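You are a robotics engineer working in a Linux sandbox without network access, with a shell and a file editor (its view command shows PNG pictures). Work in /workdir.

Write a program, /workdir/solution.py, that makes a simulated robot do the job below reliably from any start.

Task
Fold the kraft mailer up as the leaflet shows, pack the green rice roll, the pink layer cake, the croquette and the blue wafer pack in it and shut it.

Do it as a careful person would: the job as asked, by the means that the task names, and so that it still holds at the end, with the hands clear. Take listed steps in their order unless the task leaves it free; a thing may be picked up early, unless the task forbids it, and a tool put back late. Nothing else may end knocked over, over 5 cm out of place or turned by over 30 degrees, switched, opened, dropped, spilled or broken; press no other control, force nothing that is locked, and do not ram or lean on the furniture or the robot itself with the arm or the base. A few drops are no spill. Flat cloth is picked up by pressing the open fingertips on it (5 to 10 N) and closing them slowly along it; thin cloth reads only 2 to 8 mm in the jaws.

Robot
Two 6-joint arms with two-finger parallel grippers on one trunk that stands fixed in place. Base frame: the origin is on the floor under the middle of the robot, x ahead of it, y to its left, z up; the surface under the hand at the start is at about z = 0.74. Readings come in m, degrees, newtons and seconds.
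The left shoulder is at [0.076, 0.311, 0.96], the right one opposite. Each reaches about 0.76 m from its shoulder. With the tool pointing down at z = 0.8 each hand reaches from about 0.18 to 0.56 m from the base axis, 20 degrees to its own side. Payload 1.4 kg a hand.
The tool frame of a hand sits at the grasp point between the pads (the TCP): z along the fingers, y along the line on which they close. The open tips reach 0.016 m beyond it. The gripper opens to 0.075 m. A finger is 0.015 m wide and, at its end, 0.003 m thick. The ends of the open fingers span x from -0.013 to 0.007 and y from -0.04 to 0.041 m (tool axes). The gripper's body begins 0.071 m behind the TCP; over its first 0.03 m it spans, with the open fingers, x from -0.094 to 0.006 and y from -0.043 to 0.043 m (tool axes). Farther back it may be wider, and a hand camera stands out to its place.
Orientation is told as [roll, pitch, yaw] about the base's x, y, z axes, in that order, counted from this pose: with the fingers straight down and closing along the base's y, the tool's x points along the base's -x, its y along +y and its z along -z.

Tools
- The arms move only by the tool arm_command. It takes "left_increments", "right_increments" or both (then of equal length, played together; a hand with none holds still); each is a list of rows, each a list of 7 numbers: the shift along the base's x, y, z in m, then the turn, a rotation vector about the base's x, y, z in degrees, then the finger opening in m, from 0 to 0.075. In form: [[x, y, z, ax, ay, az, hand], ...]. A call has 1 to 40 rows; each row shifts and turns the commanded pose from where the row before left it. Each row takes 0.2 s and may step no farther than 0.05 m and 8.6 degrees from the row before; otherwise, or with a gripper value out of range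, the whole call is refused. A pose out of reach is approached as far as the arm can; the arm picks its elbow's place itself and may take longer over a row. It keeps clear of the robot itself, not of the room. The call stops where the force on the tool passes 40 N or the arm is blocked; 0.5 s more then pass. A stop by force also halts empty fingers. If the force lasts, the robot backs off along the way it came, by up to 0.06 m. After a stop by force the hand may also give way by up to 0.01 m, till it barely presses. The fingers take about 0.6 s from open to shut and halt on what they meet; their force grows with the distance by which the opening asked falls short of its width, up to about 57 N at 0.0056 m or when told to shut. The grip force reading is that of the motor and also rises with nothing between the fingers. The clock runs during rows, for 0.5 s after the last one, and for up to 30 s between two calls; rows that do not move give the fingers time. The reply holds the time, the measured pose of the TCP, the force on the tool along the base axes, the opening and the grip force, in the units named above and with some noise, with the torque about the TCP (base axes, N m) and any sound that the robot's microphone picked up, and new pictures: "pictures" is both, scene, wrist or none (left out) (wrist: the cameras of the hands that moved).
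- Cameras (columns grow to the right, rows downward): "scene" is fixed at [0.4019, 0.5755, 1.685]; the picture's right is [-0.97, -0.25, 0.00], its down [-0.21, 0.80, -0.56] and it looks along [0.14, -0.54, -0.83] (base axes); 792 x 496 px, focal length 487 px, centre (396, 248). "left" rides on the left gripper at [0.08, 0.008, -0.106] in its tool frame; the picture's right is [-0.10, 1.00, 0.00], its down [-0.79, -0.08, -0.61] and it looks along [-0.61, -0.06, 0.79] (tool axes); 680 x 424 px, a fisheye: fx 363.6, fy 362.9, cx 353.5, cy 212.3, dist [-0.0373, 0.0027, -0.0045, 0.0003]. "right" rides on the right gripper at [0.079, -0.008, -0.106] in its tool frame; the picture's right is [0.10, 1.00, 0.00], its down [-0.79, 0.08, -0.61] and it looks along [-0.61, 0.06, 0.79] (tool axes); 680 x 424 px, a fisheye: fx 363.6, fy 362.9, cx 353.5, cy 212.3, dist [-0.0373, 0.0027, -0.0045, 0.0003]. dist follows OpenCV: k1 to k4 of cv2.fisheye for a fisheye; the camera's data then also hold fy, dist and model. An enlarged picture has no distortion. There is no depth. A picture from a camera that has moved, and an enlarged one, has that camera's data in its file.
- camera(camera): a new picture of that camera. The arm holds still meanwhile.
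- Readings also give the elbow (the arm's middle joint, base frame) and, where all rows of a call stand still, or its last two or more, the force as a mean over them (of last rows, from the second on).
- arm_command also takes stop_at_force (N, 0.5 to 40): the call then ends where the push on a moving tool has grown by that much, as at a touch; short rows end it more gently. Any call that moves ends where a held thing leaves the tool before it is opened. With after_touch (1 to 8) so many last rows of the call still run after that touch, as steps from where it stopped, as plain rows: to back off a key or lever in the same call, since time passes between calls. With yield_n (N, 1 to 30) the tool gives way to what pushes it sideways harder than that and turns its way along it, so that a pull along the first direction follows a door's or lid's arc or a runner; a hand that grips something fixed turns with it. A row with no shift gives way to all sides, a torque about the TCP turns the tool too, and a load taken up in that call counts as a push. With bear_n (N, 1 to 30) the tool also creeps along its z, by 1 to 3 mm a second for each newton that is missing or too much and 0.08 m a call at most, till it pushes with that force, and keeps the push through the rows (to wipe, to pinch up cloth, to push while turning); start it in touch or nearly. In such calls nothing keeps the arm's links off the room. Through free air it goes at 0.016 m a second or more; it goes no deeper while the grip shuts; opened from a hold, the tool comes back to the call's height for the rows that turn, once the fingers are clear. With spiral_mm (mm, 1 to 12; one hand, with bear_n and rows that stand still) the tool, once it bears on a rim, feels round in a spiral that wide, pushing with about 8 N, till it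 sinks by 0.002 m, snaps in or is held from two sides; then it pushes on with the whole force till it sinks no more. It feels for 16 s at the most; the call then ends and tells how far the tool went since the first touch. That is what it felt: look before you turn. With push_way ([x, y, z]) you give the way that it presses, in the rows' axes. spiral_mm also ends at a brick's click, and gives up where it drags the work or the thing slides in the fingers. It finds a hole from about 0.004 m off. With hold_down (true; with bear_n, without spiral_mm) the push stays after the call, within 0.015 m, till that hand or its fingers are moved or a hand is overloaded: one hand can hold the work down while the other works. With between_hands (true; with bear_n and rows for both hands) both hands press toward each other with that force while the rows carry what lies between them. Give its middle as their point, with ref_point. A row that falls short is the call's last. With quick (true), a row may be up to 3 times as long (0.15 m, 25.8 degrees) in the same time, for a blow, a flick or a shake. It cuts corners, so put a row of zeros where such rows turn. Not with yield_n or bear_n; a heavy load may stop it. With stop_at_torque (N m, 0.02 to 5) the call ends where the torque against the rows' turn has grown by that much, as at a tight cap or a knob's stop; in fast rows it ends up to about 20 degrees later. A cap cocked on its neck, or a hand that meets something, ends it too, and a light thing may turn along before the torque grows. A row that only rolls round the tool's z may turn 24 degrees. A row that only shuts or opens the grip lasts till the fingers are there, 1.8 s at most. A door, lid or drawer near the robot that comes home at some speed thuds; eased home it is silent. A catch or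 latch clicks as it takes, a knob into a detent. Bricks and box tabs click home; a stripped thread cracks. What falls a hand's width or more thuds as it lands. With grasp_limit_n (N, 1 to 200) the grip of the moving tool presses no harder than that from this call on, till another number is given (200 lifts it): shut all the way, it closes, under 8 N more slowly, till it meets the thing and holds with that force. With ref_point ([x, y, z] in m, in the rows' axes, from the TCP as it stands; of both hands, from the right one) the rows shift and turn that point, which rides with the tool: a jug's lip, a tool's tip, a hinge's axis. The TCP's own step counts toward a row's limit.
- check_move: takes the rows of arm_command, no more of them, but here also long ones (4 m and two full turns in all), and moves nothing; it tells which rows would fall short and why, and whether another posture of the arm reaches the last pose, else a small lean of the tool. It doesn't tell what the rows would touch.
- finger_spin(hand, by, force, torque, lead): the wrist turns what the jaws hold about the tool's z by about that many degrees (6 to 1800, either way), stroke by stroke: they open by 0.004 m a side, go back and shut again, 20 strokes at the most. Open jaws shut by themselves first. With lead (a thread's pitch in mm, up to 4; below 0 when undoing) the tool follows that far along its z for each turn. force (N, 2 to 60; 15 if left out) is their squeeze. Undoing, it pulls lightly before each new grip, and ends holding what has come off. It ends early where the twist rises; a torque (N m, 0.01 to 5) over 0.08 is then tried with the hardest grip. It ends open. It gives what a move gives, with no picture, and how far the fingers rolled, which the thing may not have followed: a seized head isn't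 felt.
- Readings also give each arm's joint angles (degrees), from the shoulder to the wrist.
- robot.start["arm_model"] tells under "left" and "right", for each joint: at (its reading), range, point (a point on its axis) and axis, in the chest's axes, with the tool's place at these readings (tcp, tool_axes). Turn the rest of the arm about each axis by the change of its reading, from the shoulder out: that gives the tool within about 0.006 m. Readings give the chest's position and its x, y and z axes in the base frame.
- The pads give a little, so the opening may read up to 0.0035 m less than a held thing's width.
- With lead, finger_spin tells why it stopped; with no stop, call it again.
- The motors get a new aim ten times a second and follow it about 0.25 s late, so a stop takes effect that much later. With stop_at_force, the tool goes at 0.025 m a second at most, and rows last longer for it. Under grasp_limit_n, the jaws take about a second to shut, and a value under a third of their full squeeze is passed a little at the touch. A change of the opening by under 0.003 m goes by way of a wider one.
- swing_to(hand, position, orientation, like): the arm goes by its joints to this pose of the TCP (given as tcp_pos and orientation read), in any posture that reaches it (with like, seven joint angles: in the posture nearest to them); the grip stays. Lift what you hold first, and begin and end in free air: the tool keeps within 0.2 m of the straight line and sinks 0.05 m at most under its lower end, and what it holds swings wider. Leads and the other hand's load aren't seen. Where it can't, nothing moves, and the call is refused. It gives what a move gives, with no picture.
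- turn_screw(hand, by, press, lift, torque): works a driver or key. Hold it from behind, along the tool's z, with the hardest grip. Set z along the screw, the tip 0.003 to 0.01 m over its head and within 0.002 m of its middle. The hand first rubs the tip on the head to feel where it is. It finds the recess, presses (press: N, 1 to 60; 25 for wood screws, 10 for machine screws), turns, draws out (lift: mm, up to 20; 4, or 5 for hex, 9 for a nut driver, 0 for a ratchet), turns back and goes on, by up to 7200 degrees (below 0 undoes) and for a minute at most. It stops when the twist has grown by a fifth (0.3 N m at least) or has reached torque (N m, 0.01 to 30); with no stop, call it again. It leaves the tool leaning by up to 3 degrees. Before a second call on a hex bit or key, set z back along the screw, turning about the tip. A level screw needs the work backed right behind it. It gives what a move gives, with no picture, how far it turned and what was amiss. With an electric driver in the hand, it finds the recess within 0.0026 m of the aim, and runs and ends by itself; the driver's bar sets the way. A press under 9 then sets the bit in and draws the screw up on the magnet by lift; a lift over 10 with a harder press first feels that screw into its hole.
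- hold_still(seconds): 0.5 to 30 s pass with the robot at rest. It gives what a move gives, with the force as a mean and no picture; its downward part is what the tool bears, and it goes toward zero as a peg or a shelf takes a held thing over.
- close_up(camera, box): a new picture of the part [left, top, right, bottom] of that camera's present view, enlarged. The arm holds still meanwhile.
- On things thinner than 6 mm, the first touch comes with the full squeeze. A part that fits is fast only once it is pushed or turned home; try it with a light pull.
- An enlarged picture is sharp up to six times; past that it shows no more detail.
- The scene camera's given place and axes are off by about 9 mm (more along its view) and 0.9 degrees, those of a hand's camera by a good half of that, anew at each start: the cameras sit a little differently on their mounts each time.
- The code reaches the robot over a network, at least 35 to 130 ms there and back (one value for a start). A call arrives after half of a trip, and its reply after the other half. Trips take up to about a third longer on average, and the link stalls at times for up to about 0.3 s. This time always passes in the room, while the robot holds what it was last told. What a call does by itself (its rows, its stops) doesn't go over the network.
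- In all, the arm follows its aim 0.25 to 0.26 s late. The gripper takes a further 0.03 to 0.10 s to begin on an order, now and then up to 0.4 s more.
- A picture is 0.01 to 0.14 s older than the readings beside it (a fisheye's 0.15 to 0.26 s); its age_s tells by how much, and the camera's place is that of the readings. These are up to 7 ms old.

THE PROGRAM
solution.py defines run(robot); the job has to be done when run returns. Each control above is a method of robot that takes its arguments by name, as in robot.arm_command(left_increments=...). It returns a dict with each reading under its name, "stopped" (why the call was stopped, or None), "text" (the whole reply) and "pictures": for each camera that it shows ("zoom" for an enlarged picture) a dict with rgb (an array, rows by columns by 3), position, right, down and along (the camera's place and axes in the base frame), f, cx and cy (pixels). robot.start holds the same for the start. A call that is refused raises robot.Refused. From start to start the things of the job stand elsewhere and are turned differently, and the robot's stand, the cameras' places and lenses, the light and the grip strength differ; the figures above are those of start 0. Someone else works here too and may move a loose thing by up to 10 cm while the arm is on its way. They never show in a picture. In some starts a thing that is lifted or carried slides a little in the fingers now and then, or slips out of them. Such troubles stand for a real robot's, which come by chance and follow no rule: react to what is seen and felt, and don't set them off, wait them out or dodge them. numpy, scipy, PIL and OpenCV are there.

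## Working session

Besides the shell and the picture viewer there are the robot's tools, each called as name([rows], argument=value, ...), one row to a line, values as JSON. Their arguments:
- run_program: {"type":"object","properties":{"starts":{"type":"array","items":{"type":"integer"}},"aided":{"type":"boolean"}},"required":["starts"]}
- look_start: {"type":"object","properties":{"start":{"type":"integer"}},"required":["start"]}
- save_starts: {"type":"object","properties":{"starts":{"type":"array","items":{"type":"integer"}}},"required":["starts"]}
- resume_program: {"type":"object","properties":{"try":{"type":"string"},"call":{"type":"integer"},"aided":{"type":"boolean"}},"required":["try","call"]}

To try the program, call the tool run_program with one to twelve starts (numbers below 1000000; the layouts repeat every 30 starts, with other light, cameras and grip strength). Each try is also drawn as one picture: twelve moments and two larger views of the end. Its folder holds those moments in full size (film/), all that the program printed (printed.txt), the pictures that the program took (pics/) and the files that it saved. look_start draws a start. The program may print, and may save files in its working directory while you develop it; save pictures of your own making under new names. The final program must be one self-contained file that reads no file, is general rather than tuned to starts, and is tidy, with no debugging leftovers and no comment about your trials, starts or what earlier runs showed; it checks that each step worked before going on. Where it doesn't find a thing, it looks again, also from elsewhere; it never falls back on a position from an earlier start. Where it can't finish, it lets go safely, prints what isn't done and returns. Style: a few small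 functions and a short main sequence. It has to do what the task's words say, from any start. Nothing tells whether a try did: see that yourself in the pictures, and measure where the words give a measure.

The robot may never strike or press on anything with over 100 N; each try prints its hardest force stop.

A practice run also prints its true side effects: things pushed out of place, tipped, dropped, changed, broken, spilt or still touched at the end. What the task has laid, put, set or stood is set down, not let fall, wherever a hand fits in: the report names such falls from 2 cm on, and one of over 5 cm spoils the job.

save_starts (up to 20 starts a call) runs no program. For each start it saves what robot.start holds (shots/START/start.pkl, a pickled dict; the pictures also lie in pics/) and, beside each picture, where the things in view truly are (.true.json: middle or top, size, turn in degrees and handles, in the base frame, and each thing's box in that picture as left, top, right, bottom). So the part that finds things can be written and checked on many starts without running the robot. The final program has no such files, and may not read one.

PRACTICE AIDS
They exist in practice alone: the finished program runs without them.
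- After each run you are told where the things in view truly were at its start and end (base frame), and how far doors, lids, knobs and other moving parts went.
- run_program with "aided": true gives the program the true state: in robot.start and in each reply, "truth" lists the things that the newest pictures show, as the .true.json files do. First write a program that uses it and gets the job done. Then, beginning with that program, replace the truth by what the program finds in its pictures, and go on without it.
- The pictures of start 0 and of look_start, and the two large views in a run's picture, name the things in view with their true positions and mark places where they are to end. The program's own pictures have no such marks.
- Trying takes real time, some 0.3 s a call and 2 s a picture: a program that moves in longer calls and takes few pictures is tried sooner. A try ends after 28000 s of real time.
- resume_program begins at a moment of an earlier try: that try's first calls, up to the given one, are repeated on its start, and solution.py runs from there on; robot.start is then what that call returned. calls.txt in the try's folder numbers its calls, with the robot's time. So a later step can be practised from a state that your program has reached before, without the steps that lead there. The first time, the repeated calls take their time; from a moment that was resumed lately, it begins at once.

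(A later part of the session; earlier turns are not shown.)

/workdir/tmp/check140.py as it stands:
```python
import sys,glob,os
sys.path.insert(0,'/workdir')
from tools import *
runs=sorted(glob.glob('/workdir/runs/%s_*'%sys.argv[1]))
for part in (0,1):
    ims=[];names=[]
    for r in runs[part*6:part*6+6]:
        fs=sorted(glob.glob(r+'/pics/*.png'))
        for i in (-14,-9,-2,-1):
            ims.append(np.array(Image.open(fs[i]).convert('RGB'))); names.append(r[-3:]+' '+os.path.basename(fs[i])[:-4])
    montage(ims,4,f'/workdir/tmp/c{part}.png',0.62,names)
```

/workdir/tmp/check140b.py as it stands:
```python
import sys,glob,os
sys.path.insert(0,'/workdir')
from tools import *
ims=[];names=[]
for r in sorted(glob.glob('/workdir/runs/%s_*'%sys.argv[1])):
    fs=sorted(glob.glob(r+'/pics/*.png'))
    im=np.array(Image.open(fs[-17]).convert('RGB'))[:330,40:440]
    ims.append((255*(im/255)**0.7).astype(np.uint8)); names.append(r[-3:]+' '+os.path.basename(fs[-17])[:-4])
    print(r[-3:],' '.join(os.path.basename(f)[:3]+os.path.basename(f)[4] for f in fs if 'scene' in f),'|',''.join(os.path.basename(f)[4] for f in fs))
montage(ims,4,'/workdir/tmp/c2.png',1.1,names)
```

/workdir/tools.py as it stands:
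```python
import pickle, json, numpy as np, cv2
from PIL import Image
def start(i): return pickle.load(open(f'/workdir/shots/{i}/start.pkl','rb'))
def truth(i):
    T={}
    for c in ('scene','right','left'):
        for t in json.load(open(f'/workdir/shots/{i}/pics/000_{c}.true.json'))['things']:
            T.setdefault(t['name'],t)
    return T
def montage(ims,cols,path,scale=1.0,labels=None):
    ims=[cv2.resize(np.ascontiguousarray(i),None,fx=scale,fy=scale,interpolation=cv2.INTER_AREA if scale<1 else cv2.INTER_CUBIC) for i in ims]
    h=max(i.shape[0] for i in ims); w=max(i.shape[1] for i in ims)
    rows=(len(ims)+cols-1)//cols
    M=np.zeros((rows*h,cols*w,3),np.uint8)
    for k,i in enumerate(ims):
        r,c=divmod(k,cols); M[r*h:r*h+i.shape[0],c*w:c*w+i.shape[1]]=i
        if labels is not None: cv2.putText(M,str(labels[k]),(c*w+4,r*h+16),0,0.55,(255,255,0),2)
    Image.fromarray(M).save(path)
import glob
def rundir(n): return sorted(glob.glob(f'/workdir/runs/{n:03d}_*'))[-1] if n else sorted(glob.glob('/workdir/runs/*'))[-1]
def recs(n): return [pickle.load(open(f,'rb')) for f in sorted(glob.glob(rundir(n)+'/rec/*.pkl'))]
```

View /workdir/tmp/v.png

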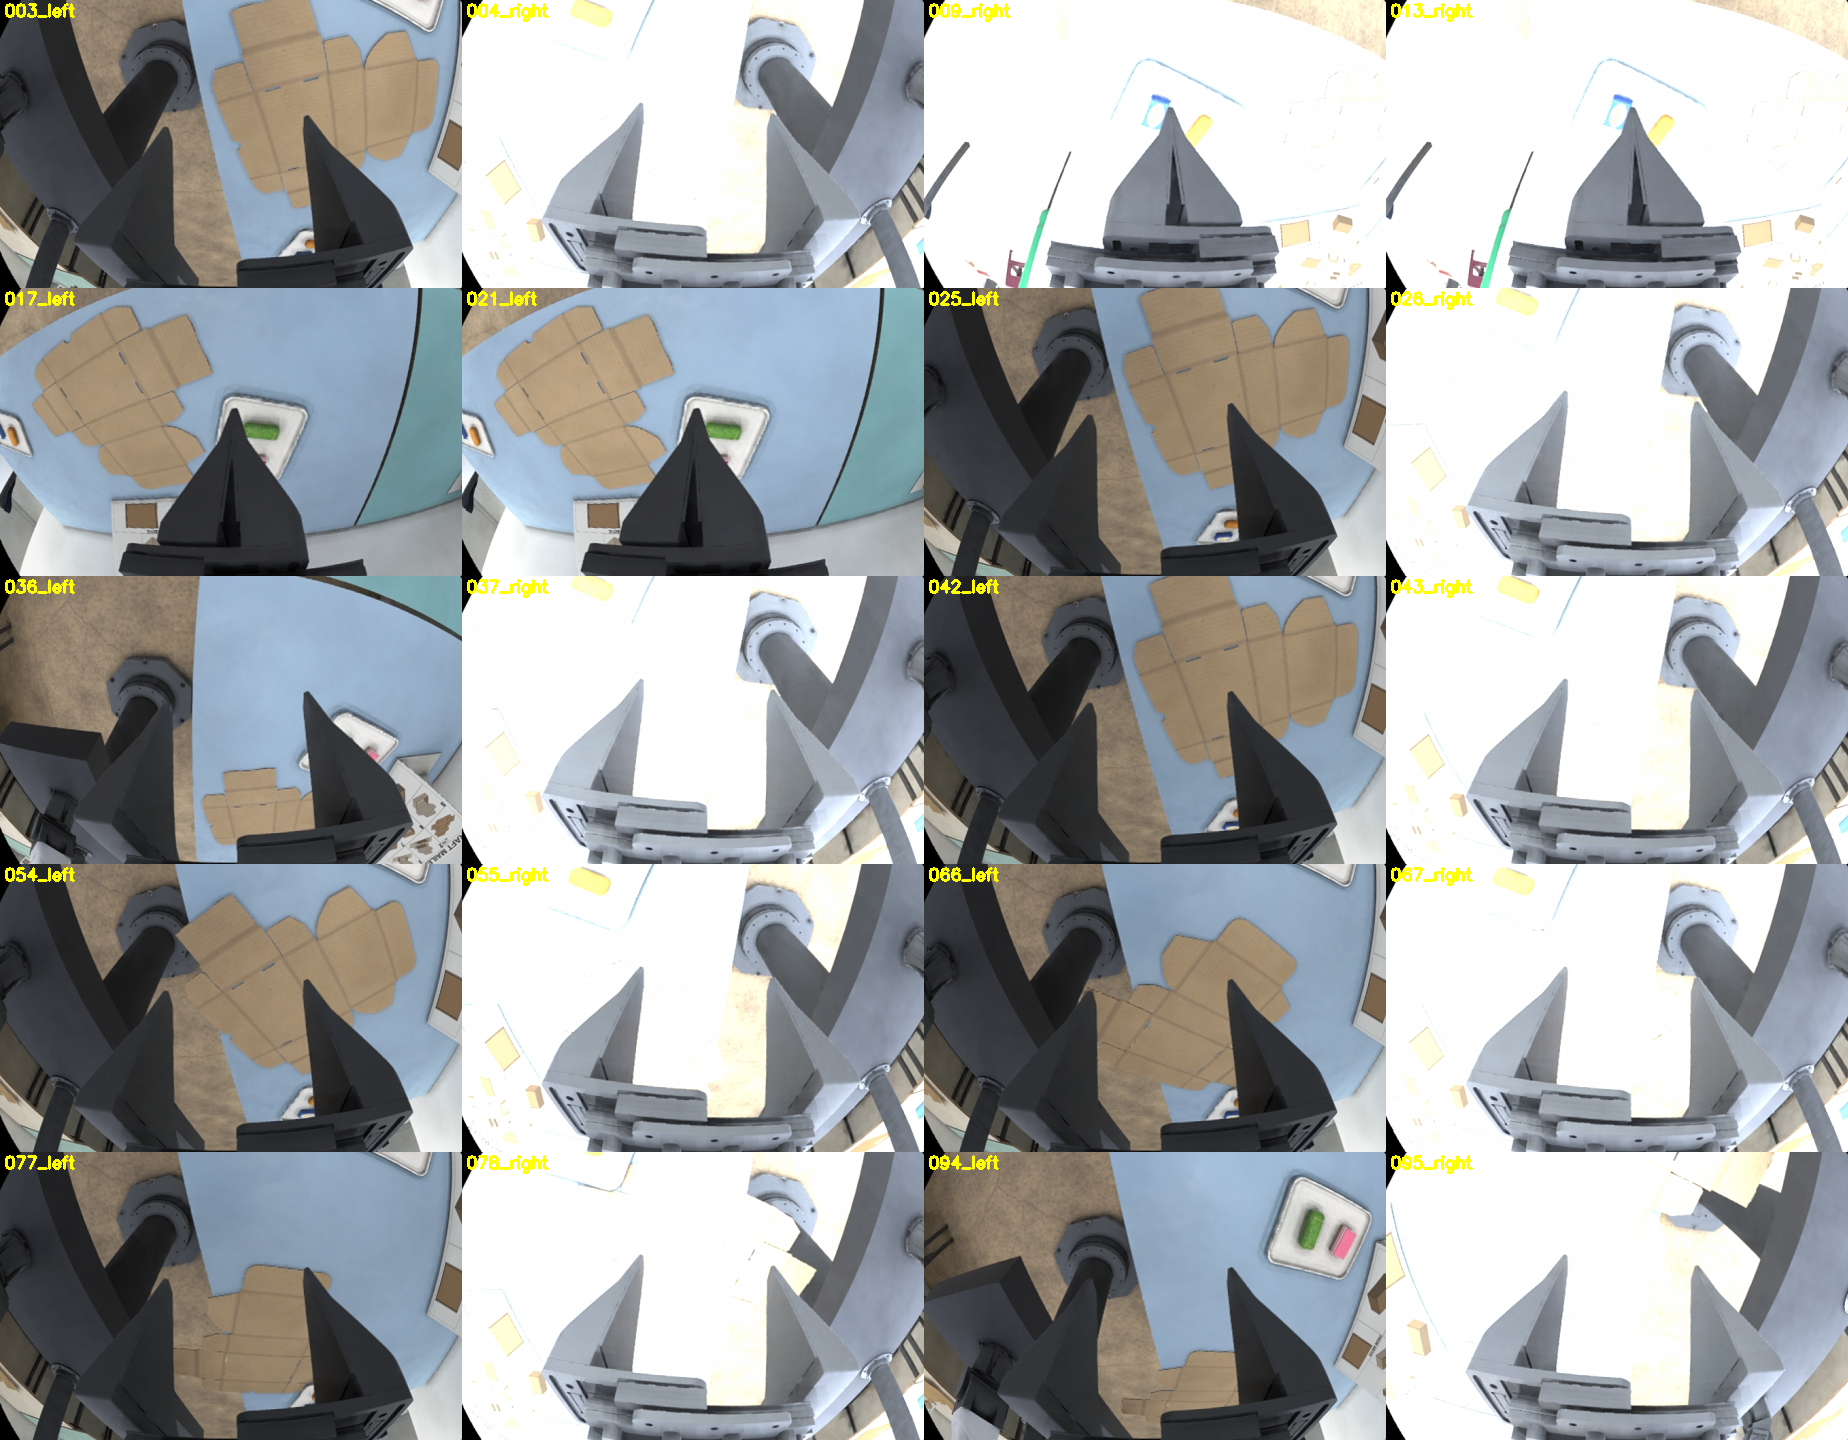

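```bash
cd /workdir && md5sum solution.py && wc -l solution.py && python tmp/check140.py 141 && python tmp/check140b.py 141; ls -t | head -20
```

```text
d988d4fa7a0d63139f1a90960da4b094  solution.py
1987 solution.py
412 000s 005s 010s 014s 022s 027s 038s 044s 056s 068s 079s 096s 102s 118s 123s 139s 144s 159s | lrslrsrsrsllslrslrslrslrslrslrslrslrslrslrslrslrslrs
413 000s 006s 014s 027s 039s 051s 062s 073s 084s 295s 375s 427s 604s | lrslrsrrslllrslrslrslrslrslrslllrlrlrlrlrrllrrllllrlrrrrllrrlrslrllllrllllllrllrrsrrrrrlrrrrsrrrrlrrrrrlllrlrlrrlrlrlrlrlrllrlrsrl
414 000s 005s 025s 037s 256s 489s | lrslrsrrlllrslrslllrlrlrlrlrrllrrllllrlrrrrllrrlrslrllllrllllllrllrrrlrrrrrrlrrrrllrlrlrrlrlrlrlrlrllrlrsrl
415 000s 005s 025s 037s 049s 060s 279s 513s | lrslrsrrlllrslrslrslrslllrlrlrlrlrrllrrllllrlrrrrllrrlrslrllllrllllllrllrrrlrrrrrrlrrrrllrlrlrrlrlrlrlrlrllrlrsrl
416 000s 006s 011s 022s 026s 031s 043s 054s 282s 322s 326s 361s 550s | lrslrsrsrllslslrslrslrsrrlrlrlrrllrlrlrlrrrlrrllllrrlllrslrllllrlllslslllrllrsrrlrrrrrrlrrrrrlllrlrlrrlrlrlrlrlrllrlrsrl
417 000s 006s 026s 038s 050s 061s 276s 511s | lrslrsrrlllrslrslrslrslllrlrlrlrlrrllrrllllrlrrrrllrrlrslrllllrllllllrllrrrlrrrrrrlrrrrllrlrlrrlrlrlrlrlrllrlrsrl
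418 000s 005s 025s 037s 048s 269s 554s | lrslrsrrlllrslrslrsrrlrlrlrrllrlrlrlrrrlrrllllrrlllrslrllllrllllrrrlrrrrrrlrrrlllllllrllllllrllrllrlrlrrlrlrlrlrlrllrlrsrl
419 000s 005s 010s 014s 027s 039s 050s 061s 289s 576s | lrslrsrsrslllrslrslrslrslllrlrlrlrlrrllrrllllrlrrrrllrrlrslrllllrlllllllrllrrrlrrrrrrrrrlrrrrrlllrlrlrrlrlrlrlrlrllrlrsrl
420 000s 006s 011s 022s 027s 039s 050s 061s 289s 329s 364s 550s | lrslrsrsrllslrslrslrslrsrrlrlrlrrllrlrlrlrrrlrrllllrrlllrslrllllrlllslllrllrsrrlrrrrrrlrrrrrlllrlrlrrlrlrlrlrlrllrlrsrl
421 000s 006s 026s 038s 049s 060s 071s 288s 524s | lrslrsrrlllrslrslrslrslrsrrlrlrlrrllrlrlrlrrrlrrllllrrlllrslrllllrllllllrllrrrrlrrrrrrlrrrrllrlrlrrlrlrlrlrlrllrlrsrl
422 000s 005s 013s 026s 038s 050s 061s 274s 383s 532s | lrslrsrrslllrslrslrslrslllrlrlrlrlrrllrrllllrlrrrrllrrlrslrllllrllllllrllrrrlrrrrsrrlrrrrrlllrlrlrrlrlrlrlrlrllrlrsrl
423 000s 005s 025s 037s 049s 060s 166s 300s 551s | lrslrsrrlllrslrslrslrsrrlrlrlrrllrlrlrslrlrlrrrlrrllllrrlllrslrllllrllllllrllrrrrrrrlrrrrrrlrrrrllrlrlrrlrlrlrlrlrllrlrsrl
runs
tmp
solution.py
t18.py
src
__pycache__
dev.py
shots
build.py
res.sh
rr.py
reach.py
ov.sh
rp.py
lg.sh
rooms.py
t17.py
mont.py
t16.py
t15.py
```

View /workdir/tmp/c0.png

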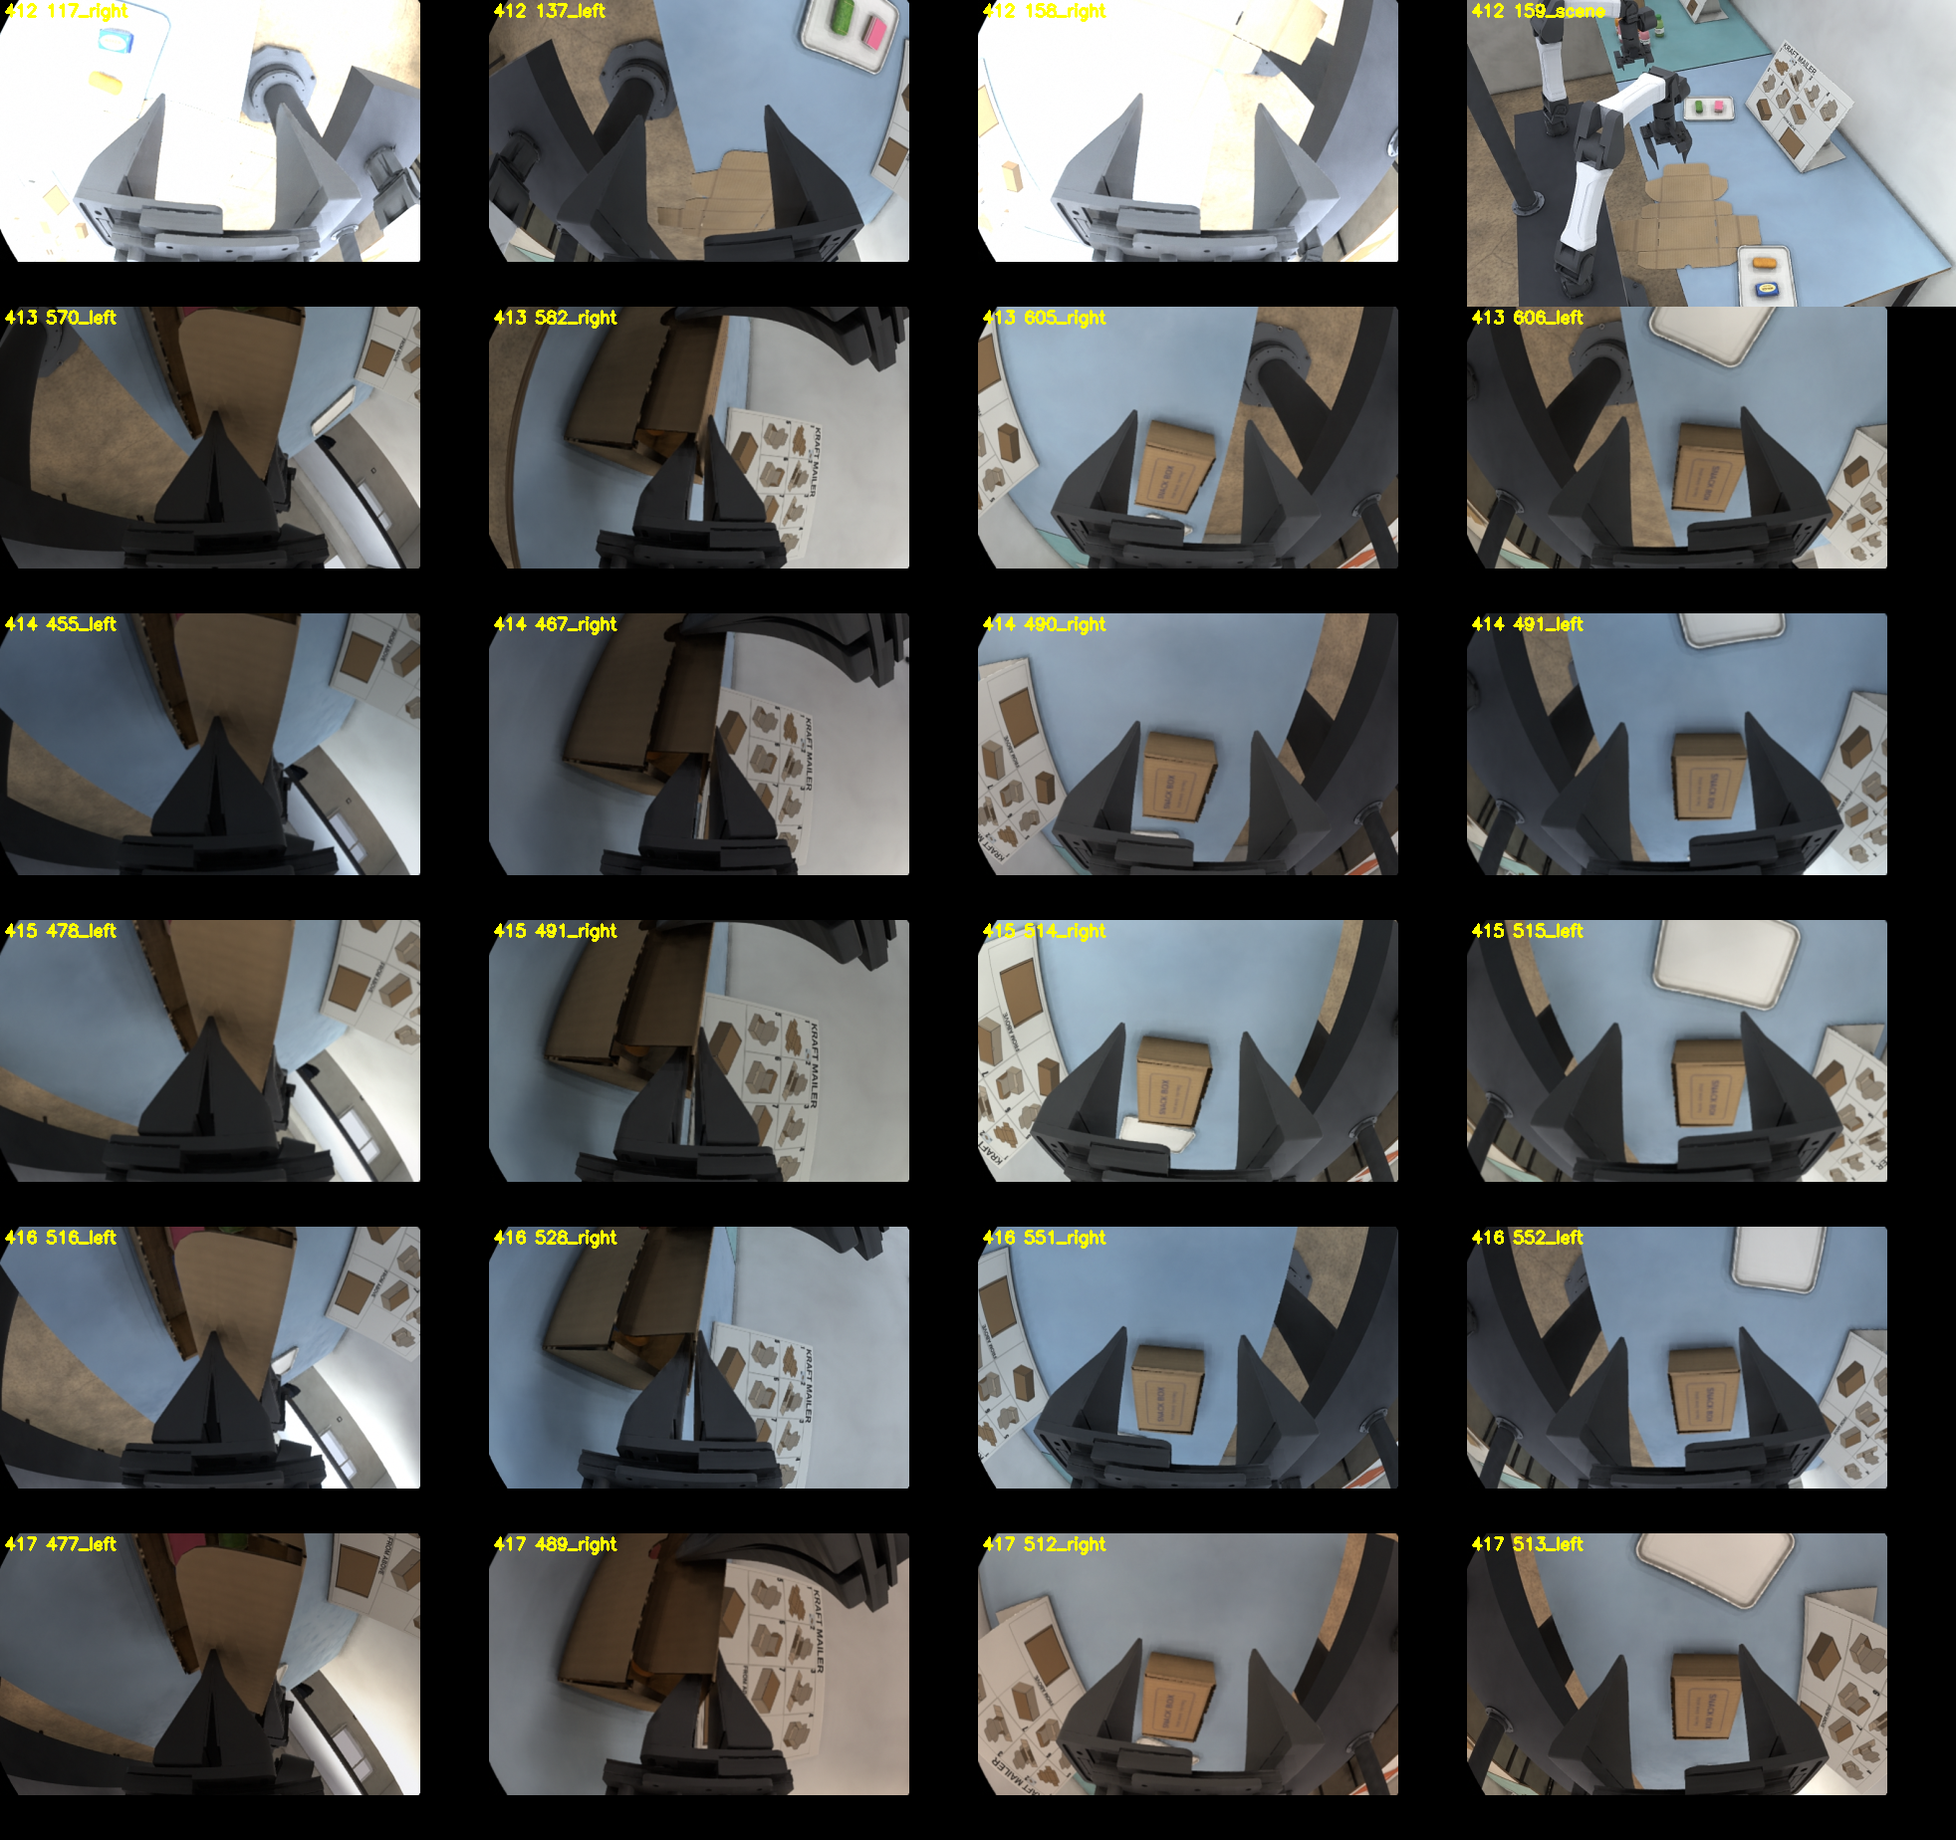

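View /workdir/tmp/c1.png

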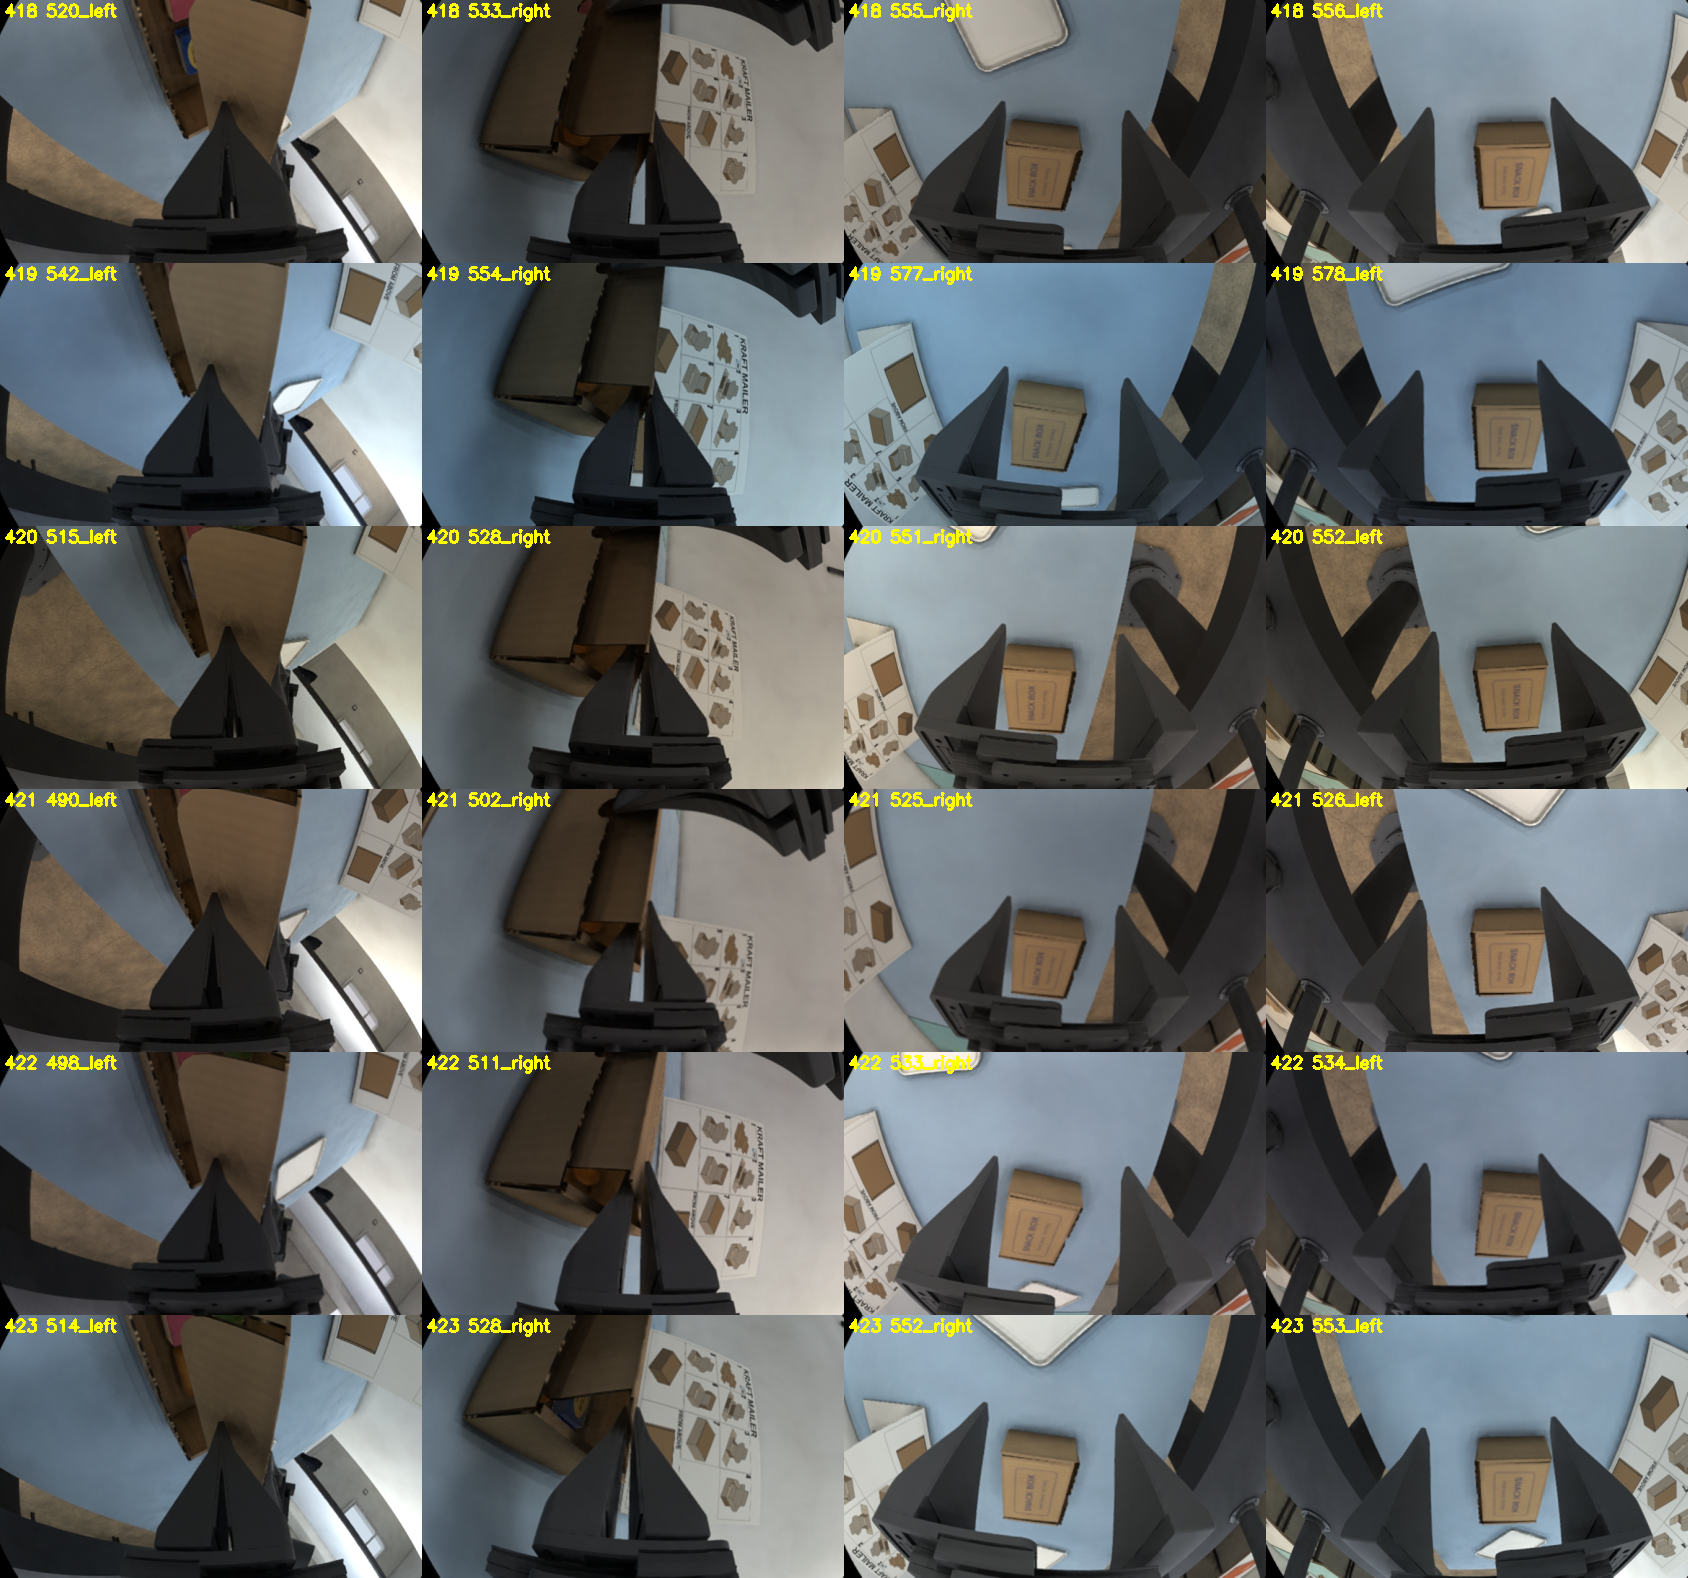

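View /workdir/tmp/c2.png

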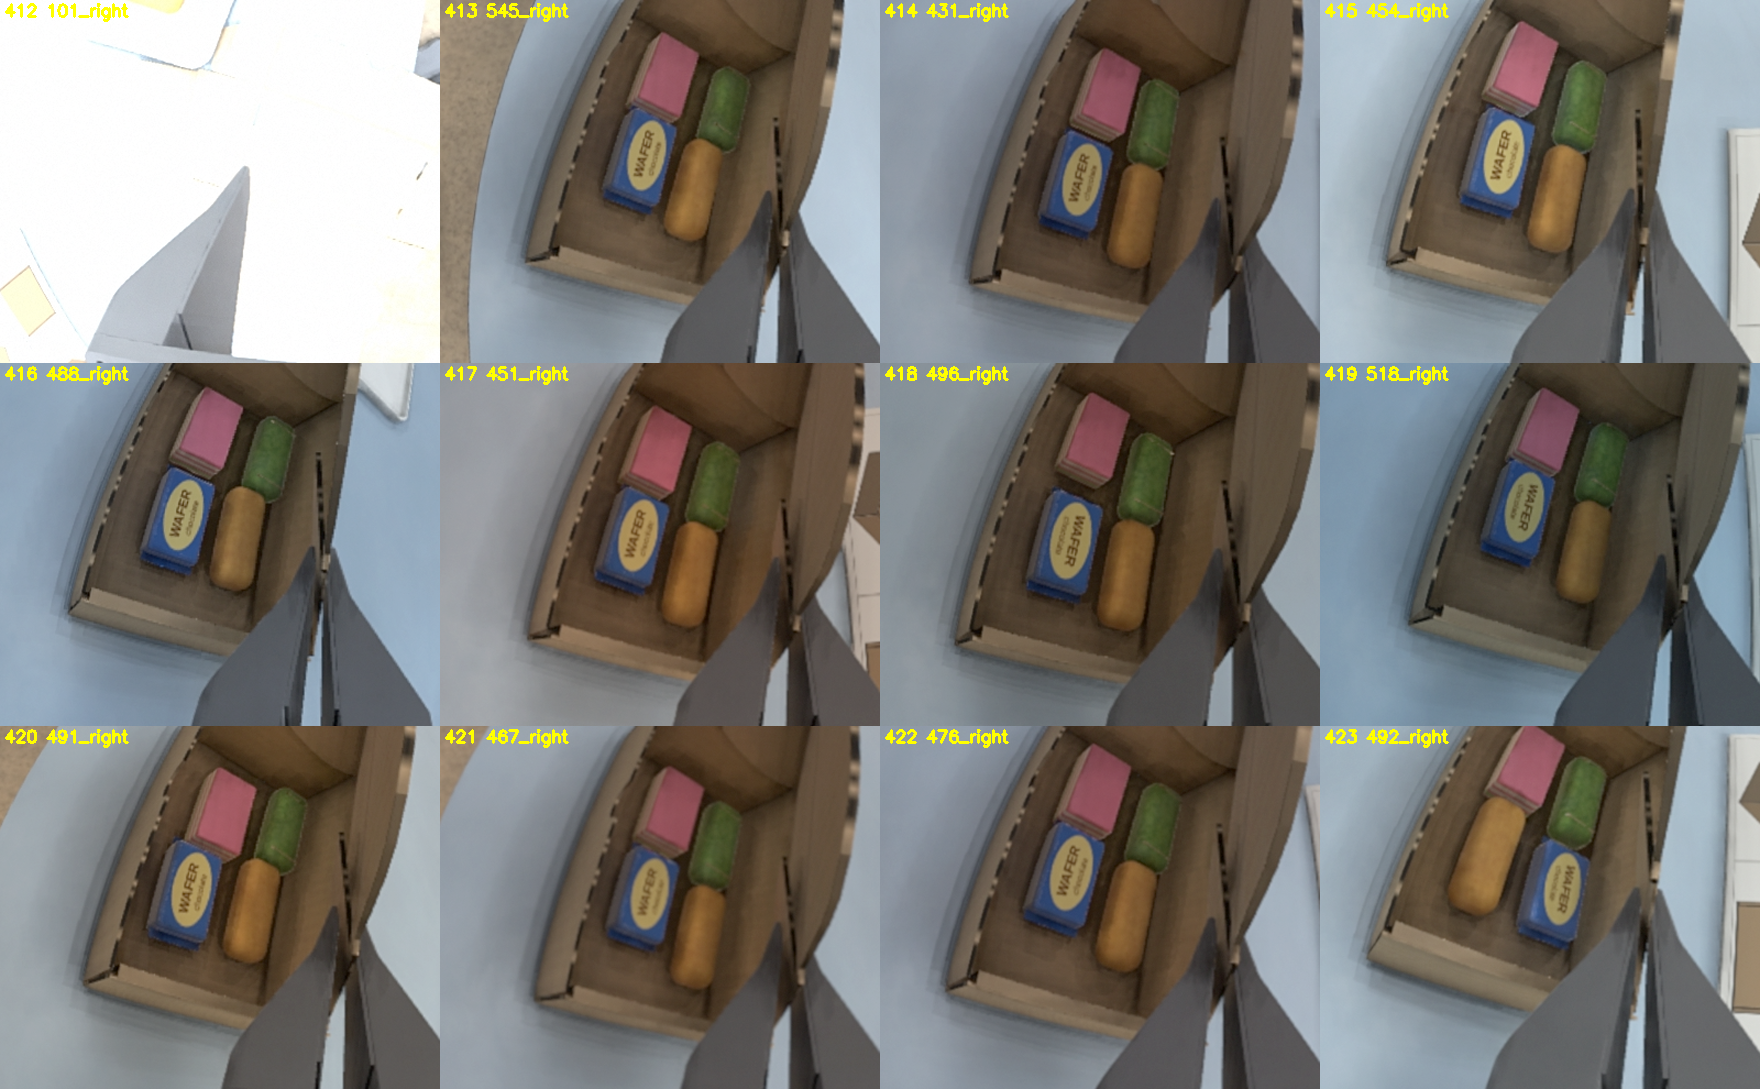

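```bash
cd /workdir && cat tmp/check140.py tmp/check140b.py; ls runs | tail -5; ls runs/*141* | head -30; wc -l src/*.py
```

```text
import sys,glob,os
sys.path.insert(0,'/workdir')
from tools import *
runs=sorted(glob.glob('/workdir/runs/%s_*'%sys.argv[1]))
for part in (0,1):
    ims=[];names=[]
    for r in runs[part*6:part*6+6]:
        fs=sorted(glob.glob(r+'/pics/*.png'))
        for i in (-14,-9,-2,-1):
            ims.append(np.array(Image.open(fs[i]).convert('RGB'))); names.append(r[-3:]+' '+os.path.basename(fs[i])[:-4])
    montage(ims,4,f'/workdir/tmp/c{part}.png',0.62,names)
import sys,glob,os
sys.path.insert(0,'/workdir')
from tools import *
ims=[];names=[]
for r in sorted(glob.glob('/workdir/runs/%s_*'%sys.argv[1])):
    fs=sorted(glob.glob(r+'/pics/*.png'))
    im=np.array(Image.open(fs[-17]).convert('RGB'))[:330,40:440]
    ims.append((255*(im/255)**0.7).astype(np.uint8)); names.append(r[-3:]+' '+os.path.basename(fs[-17])[:-4])
    print(r[-3:],' '.join(os.path.basename(f)[:3]+os.path.basename(f)[4] for f in fs if 'scene' in f),'|',''.join(os.path.basename(f)[4] for f in fs))
montage(ims,4,'/workdir/tmp/c2.png',1.1,names)
141_start419
141_start420
141_start421
141_start422
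141_start423
runs/124_start141:
bp
calls.txt
ck
film
film.png
log.txt
ov
pics
printed.txt
rec
solution.py

runs/126_start141:
bp
calls.txt
ck
film
film.png
log.txt
ov
pics
printed.txt
rec
solution.py

runs/141_start412:
calls.txt
film
film.png
  138 src/a_geom.py
  143 src/b_card.py
  288 src/c_belief.py
  234 src/d_rig.py
   55 src/e_find.py
   80 src/f_flat.py
  287 src/g_walls.py
  239 src/h_sides.py
  310 src/i_pack.py
  197 src/j_lid.py
   50 src/k_main.py
 2021 total
```

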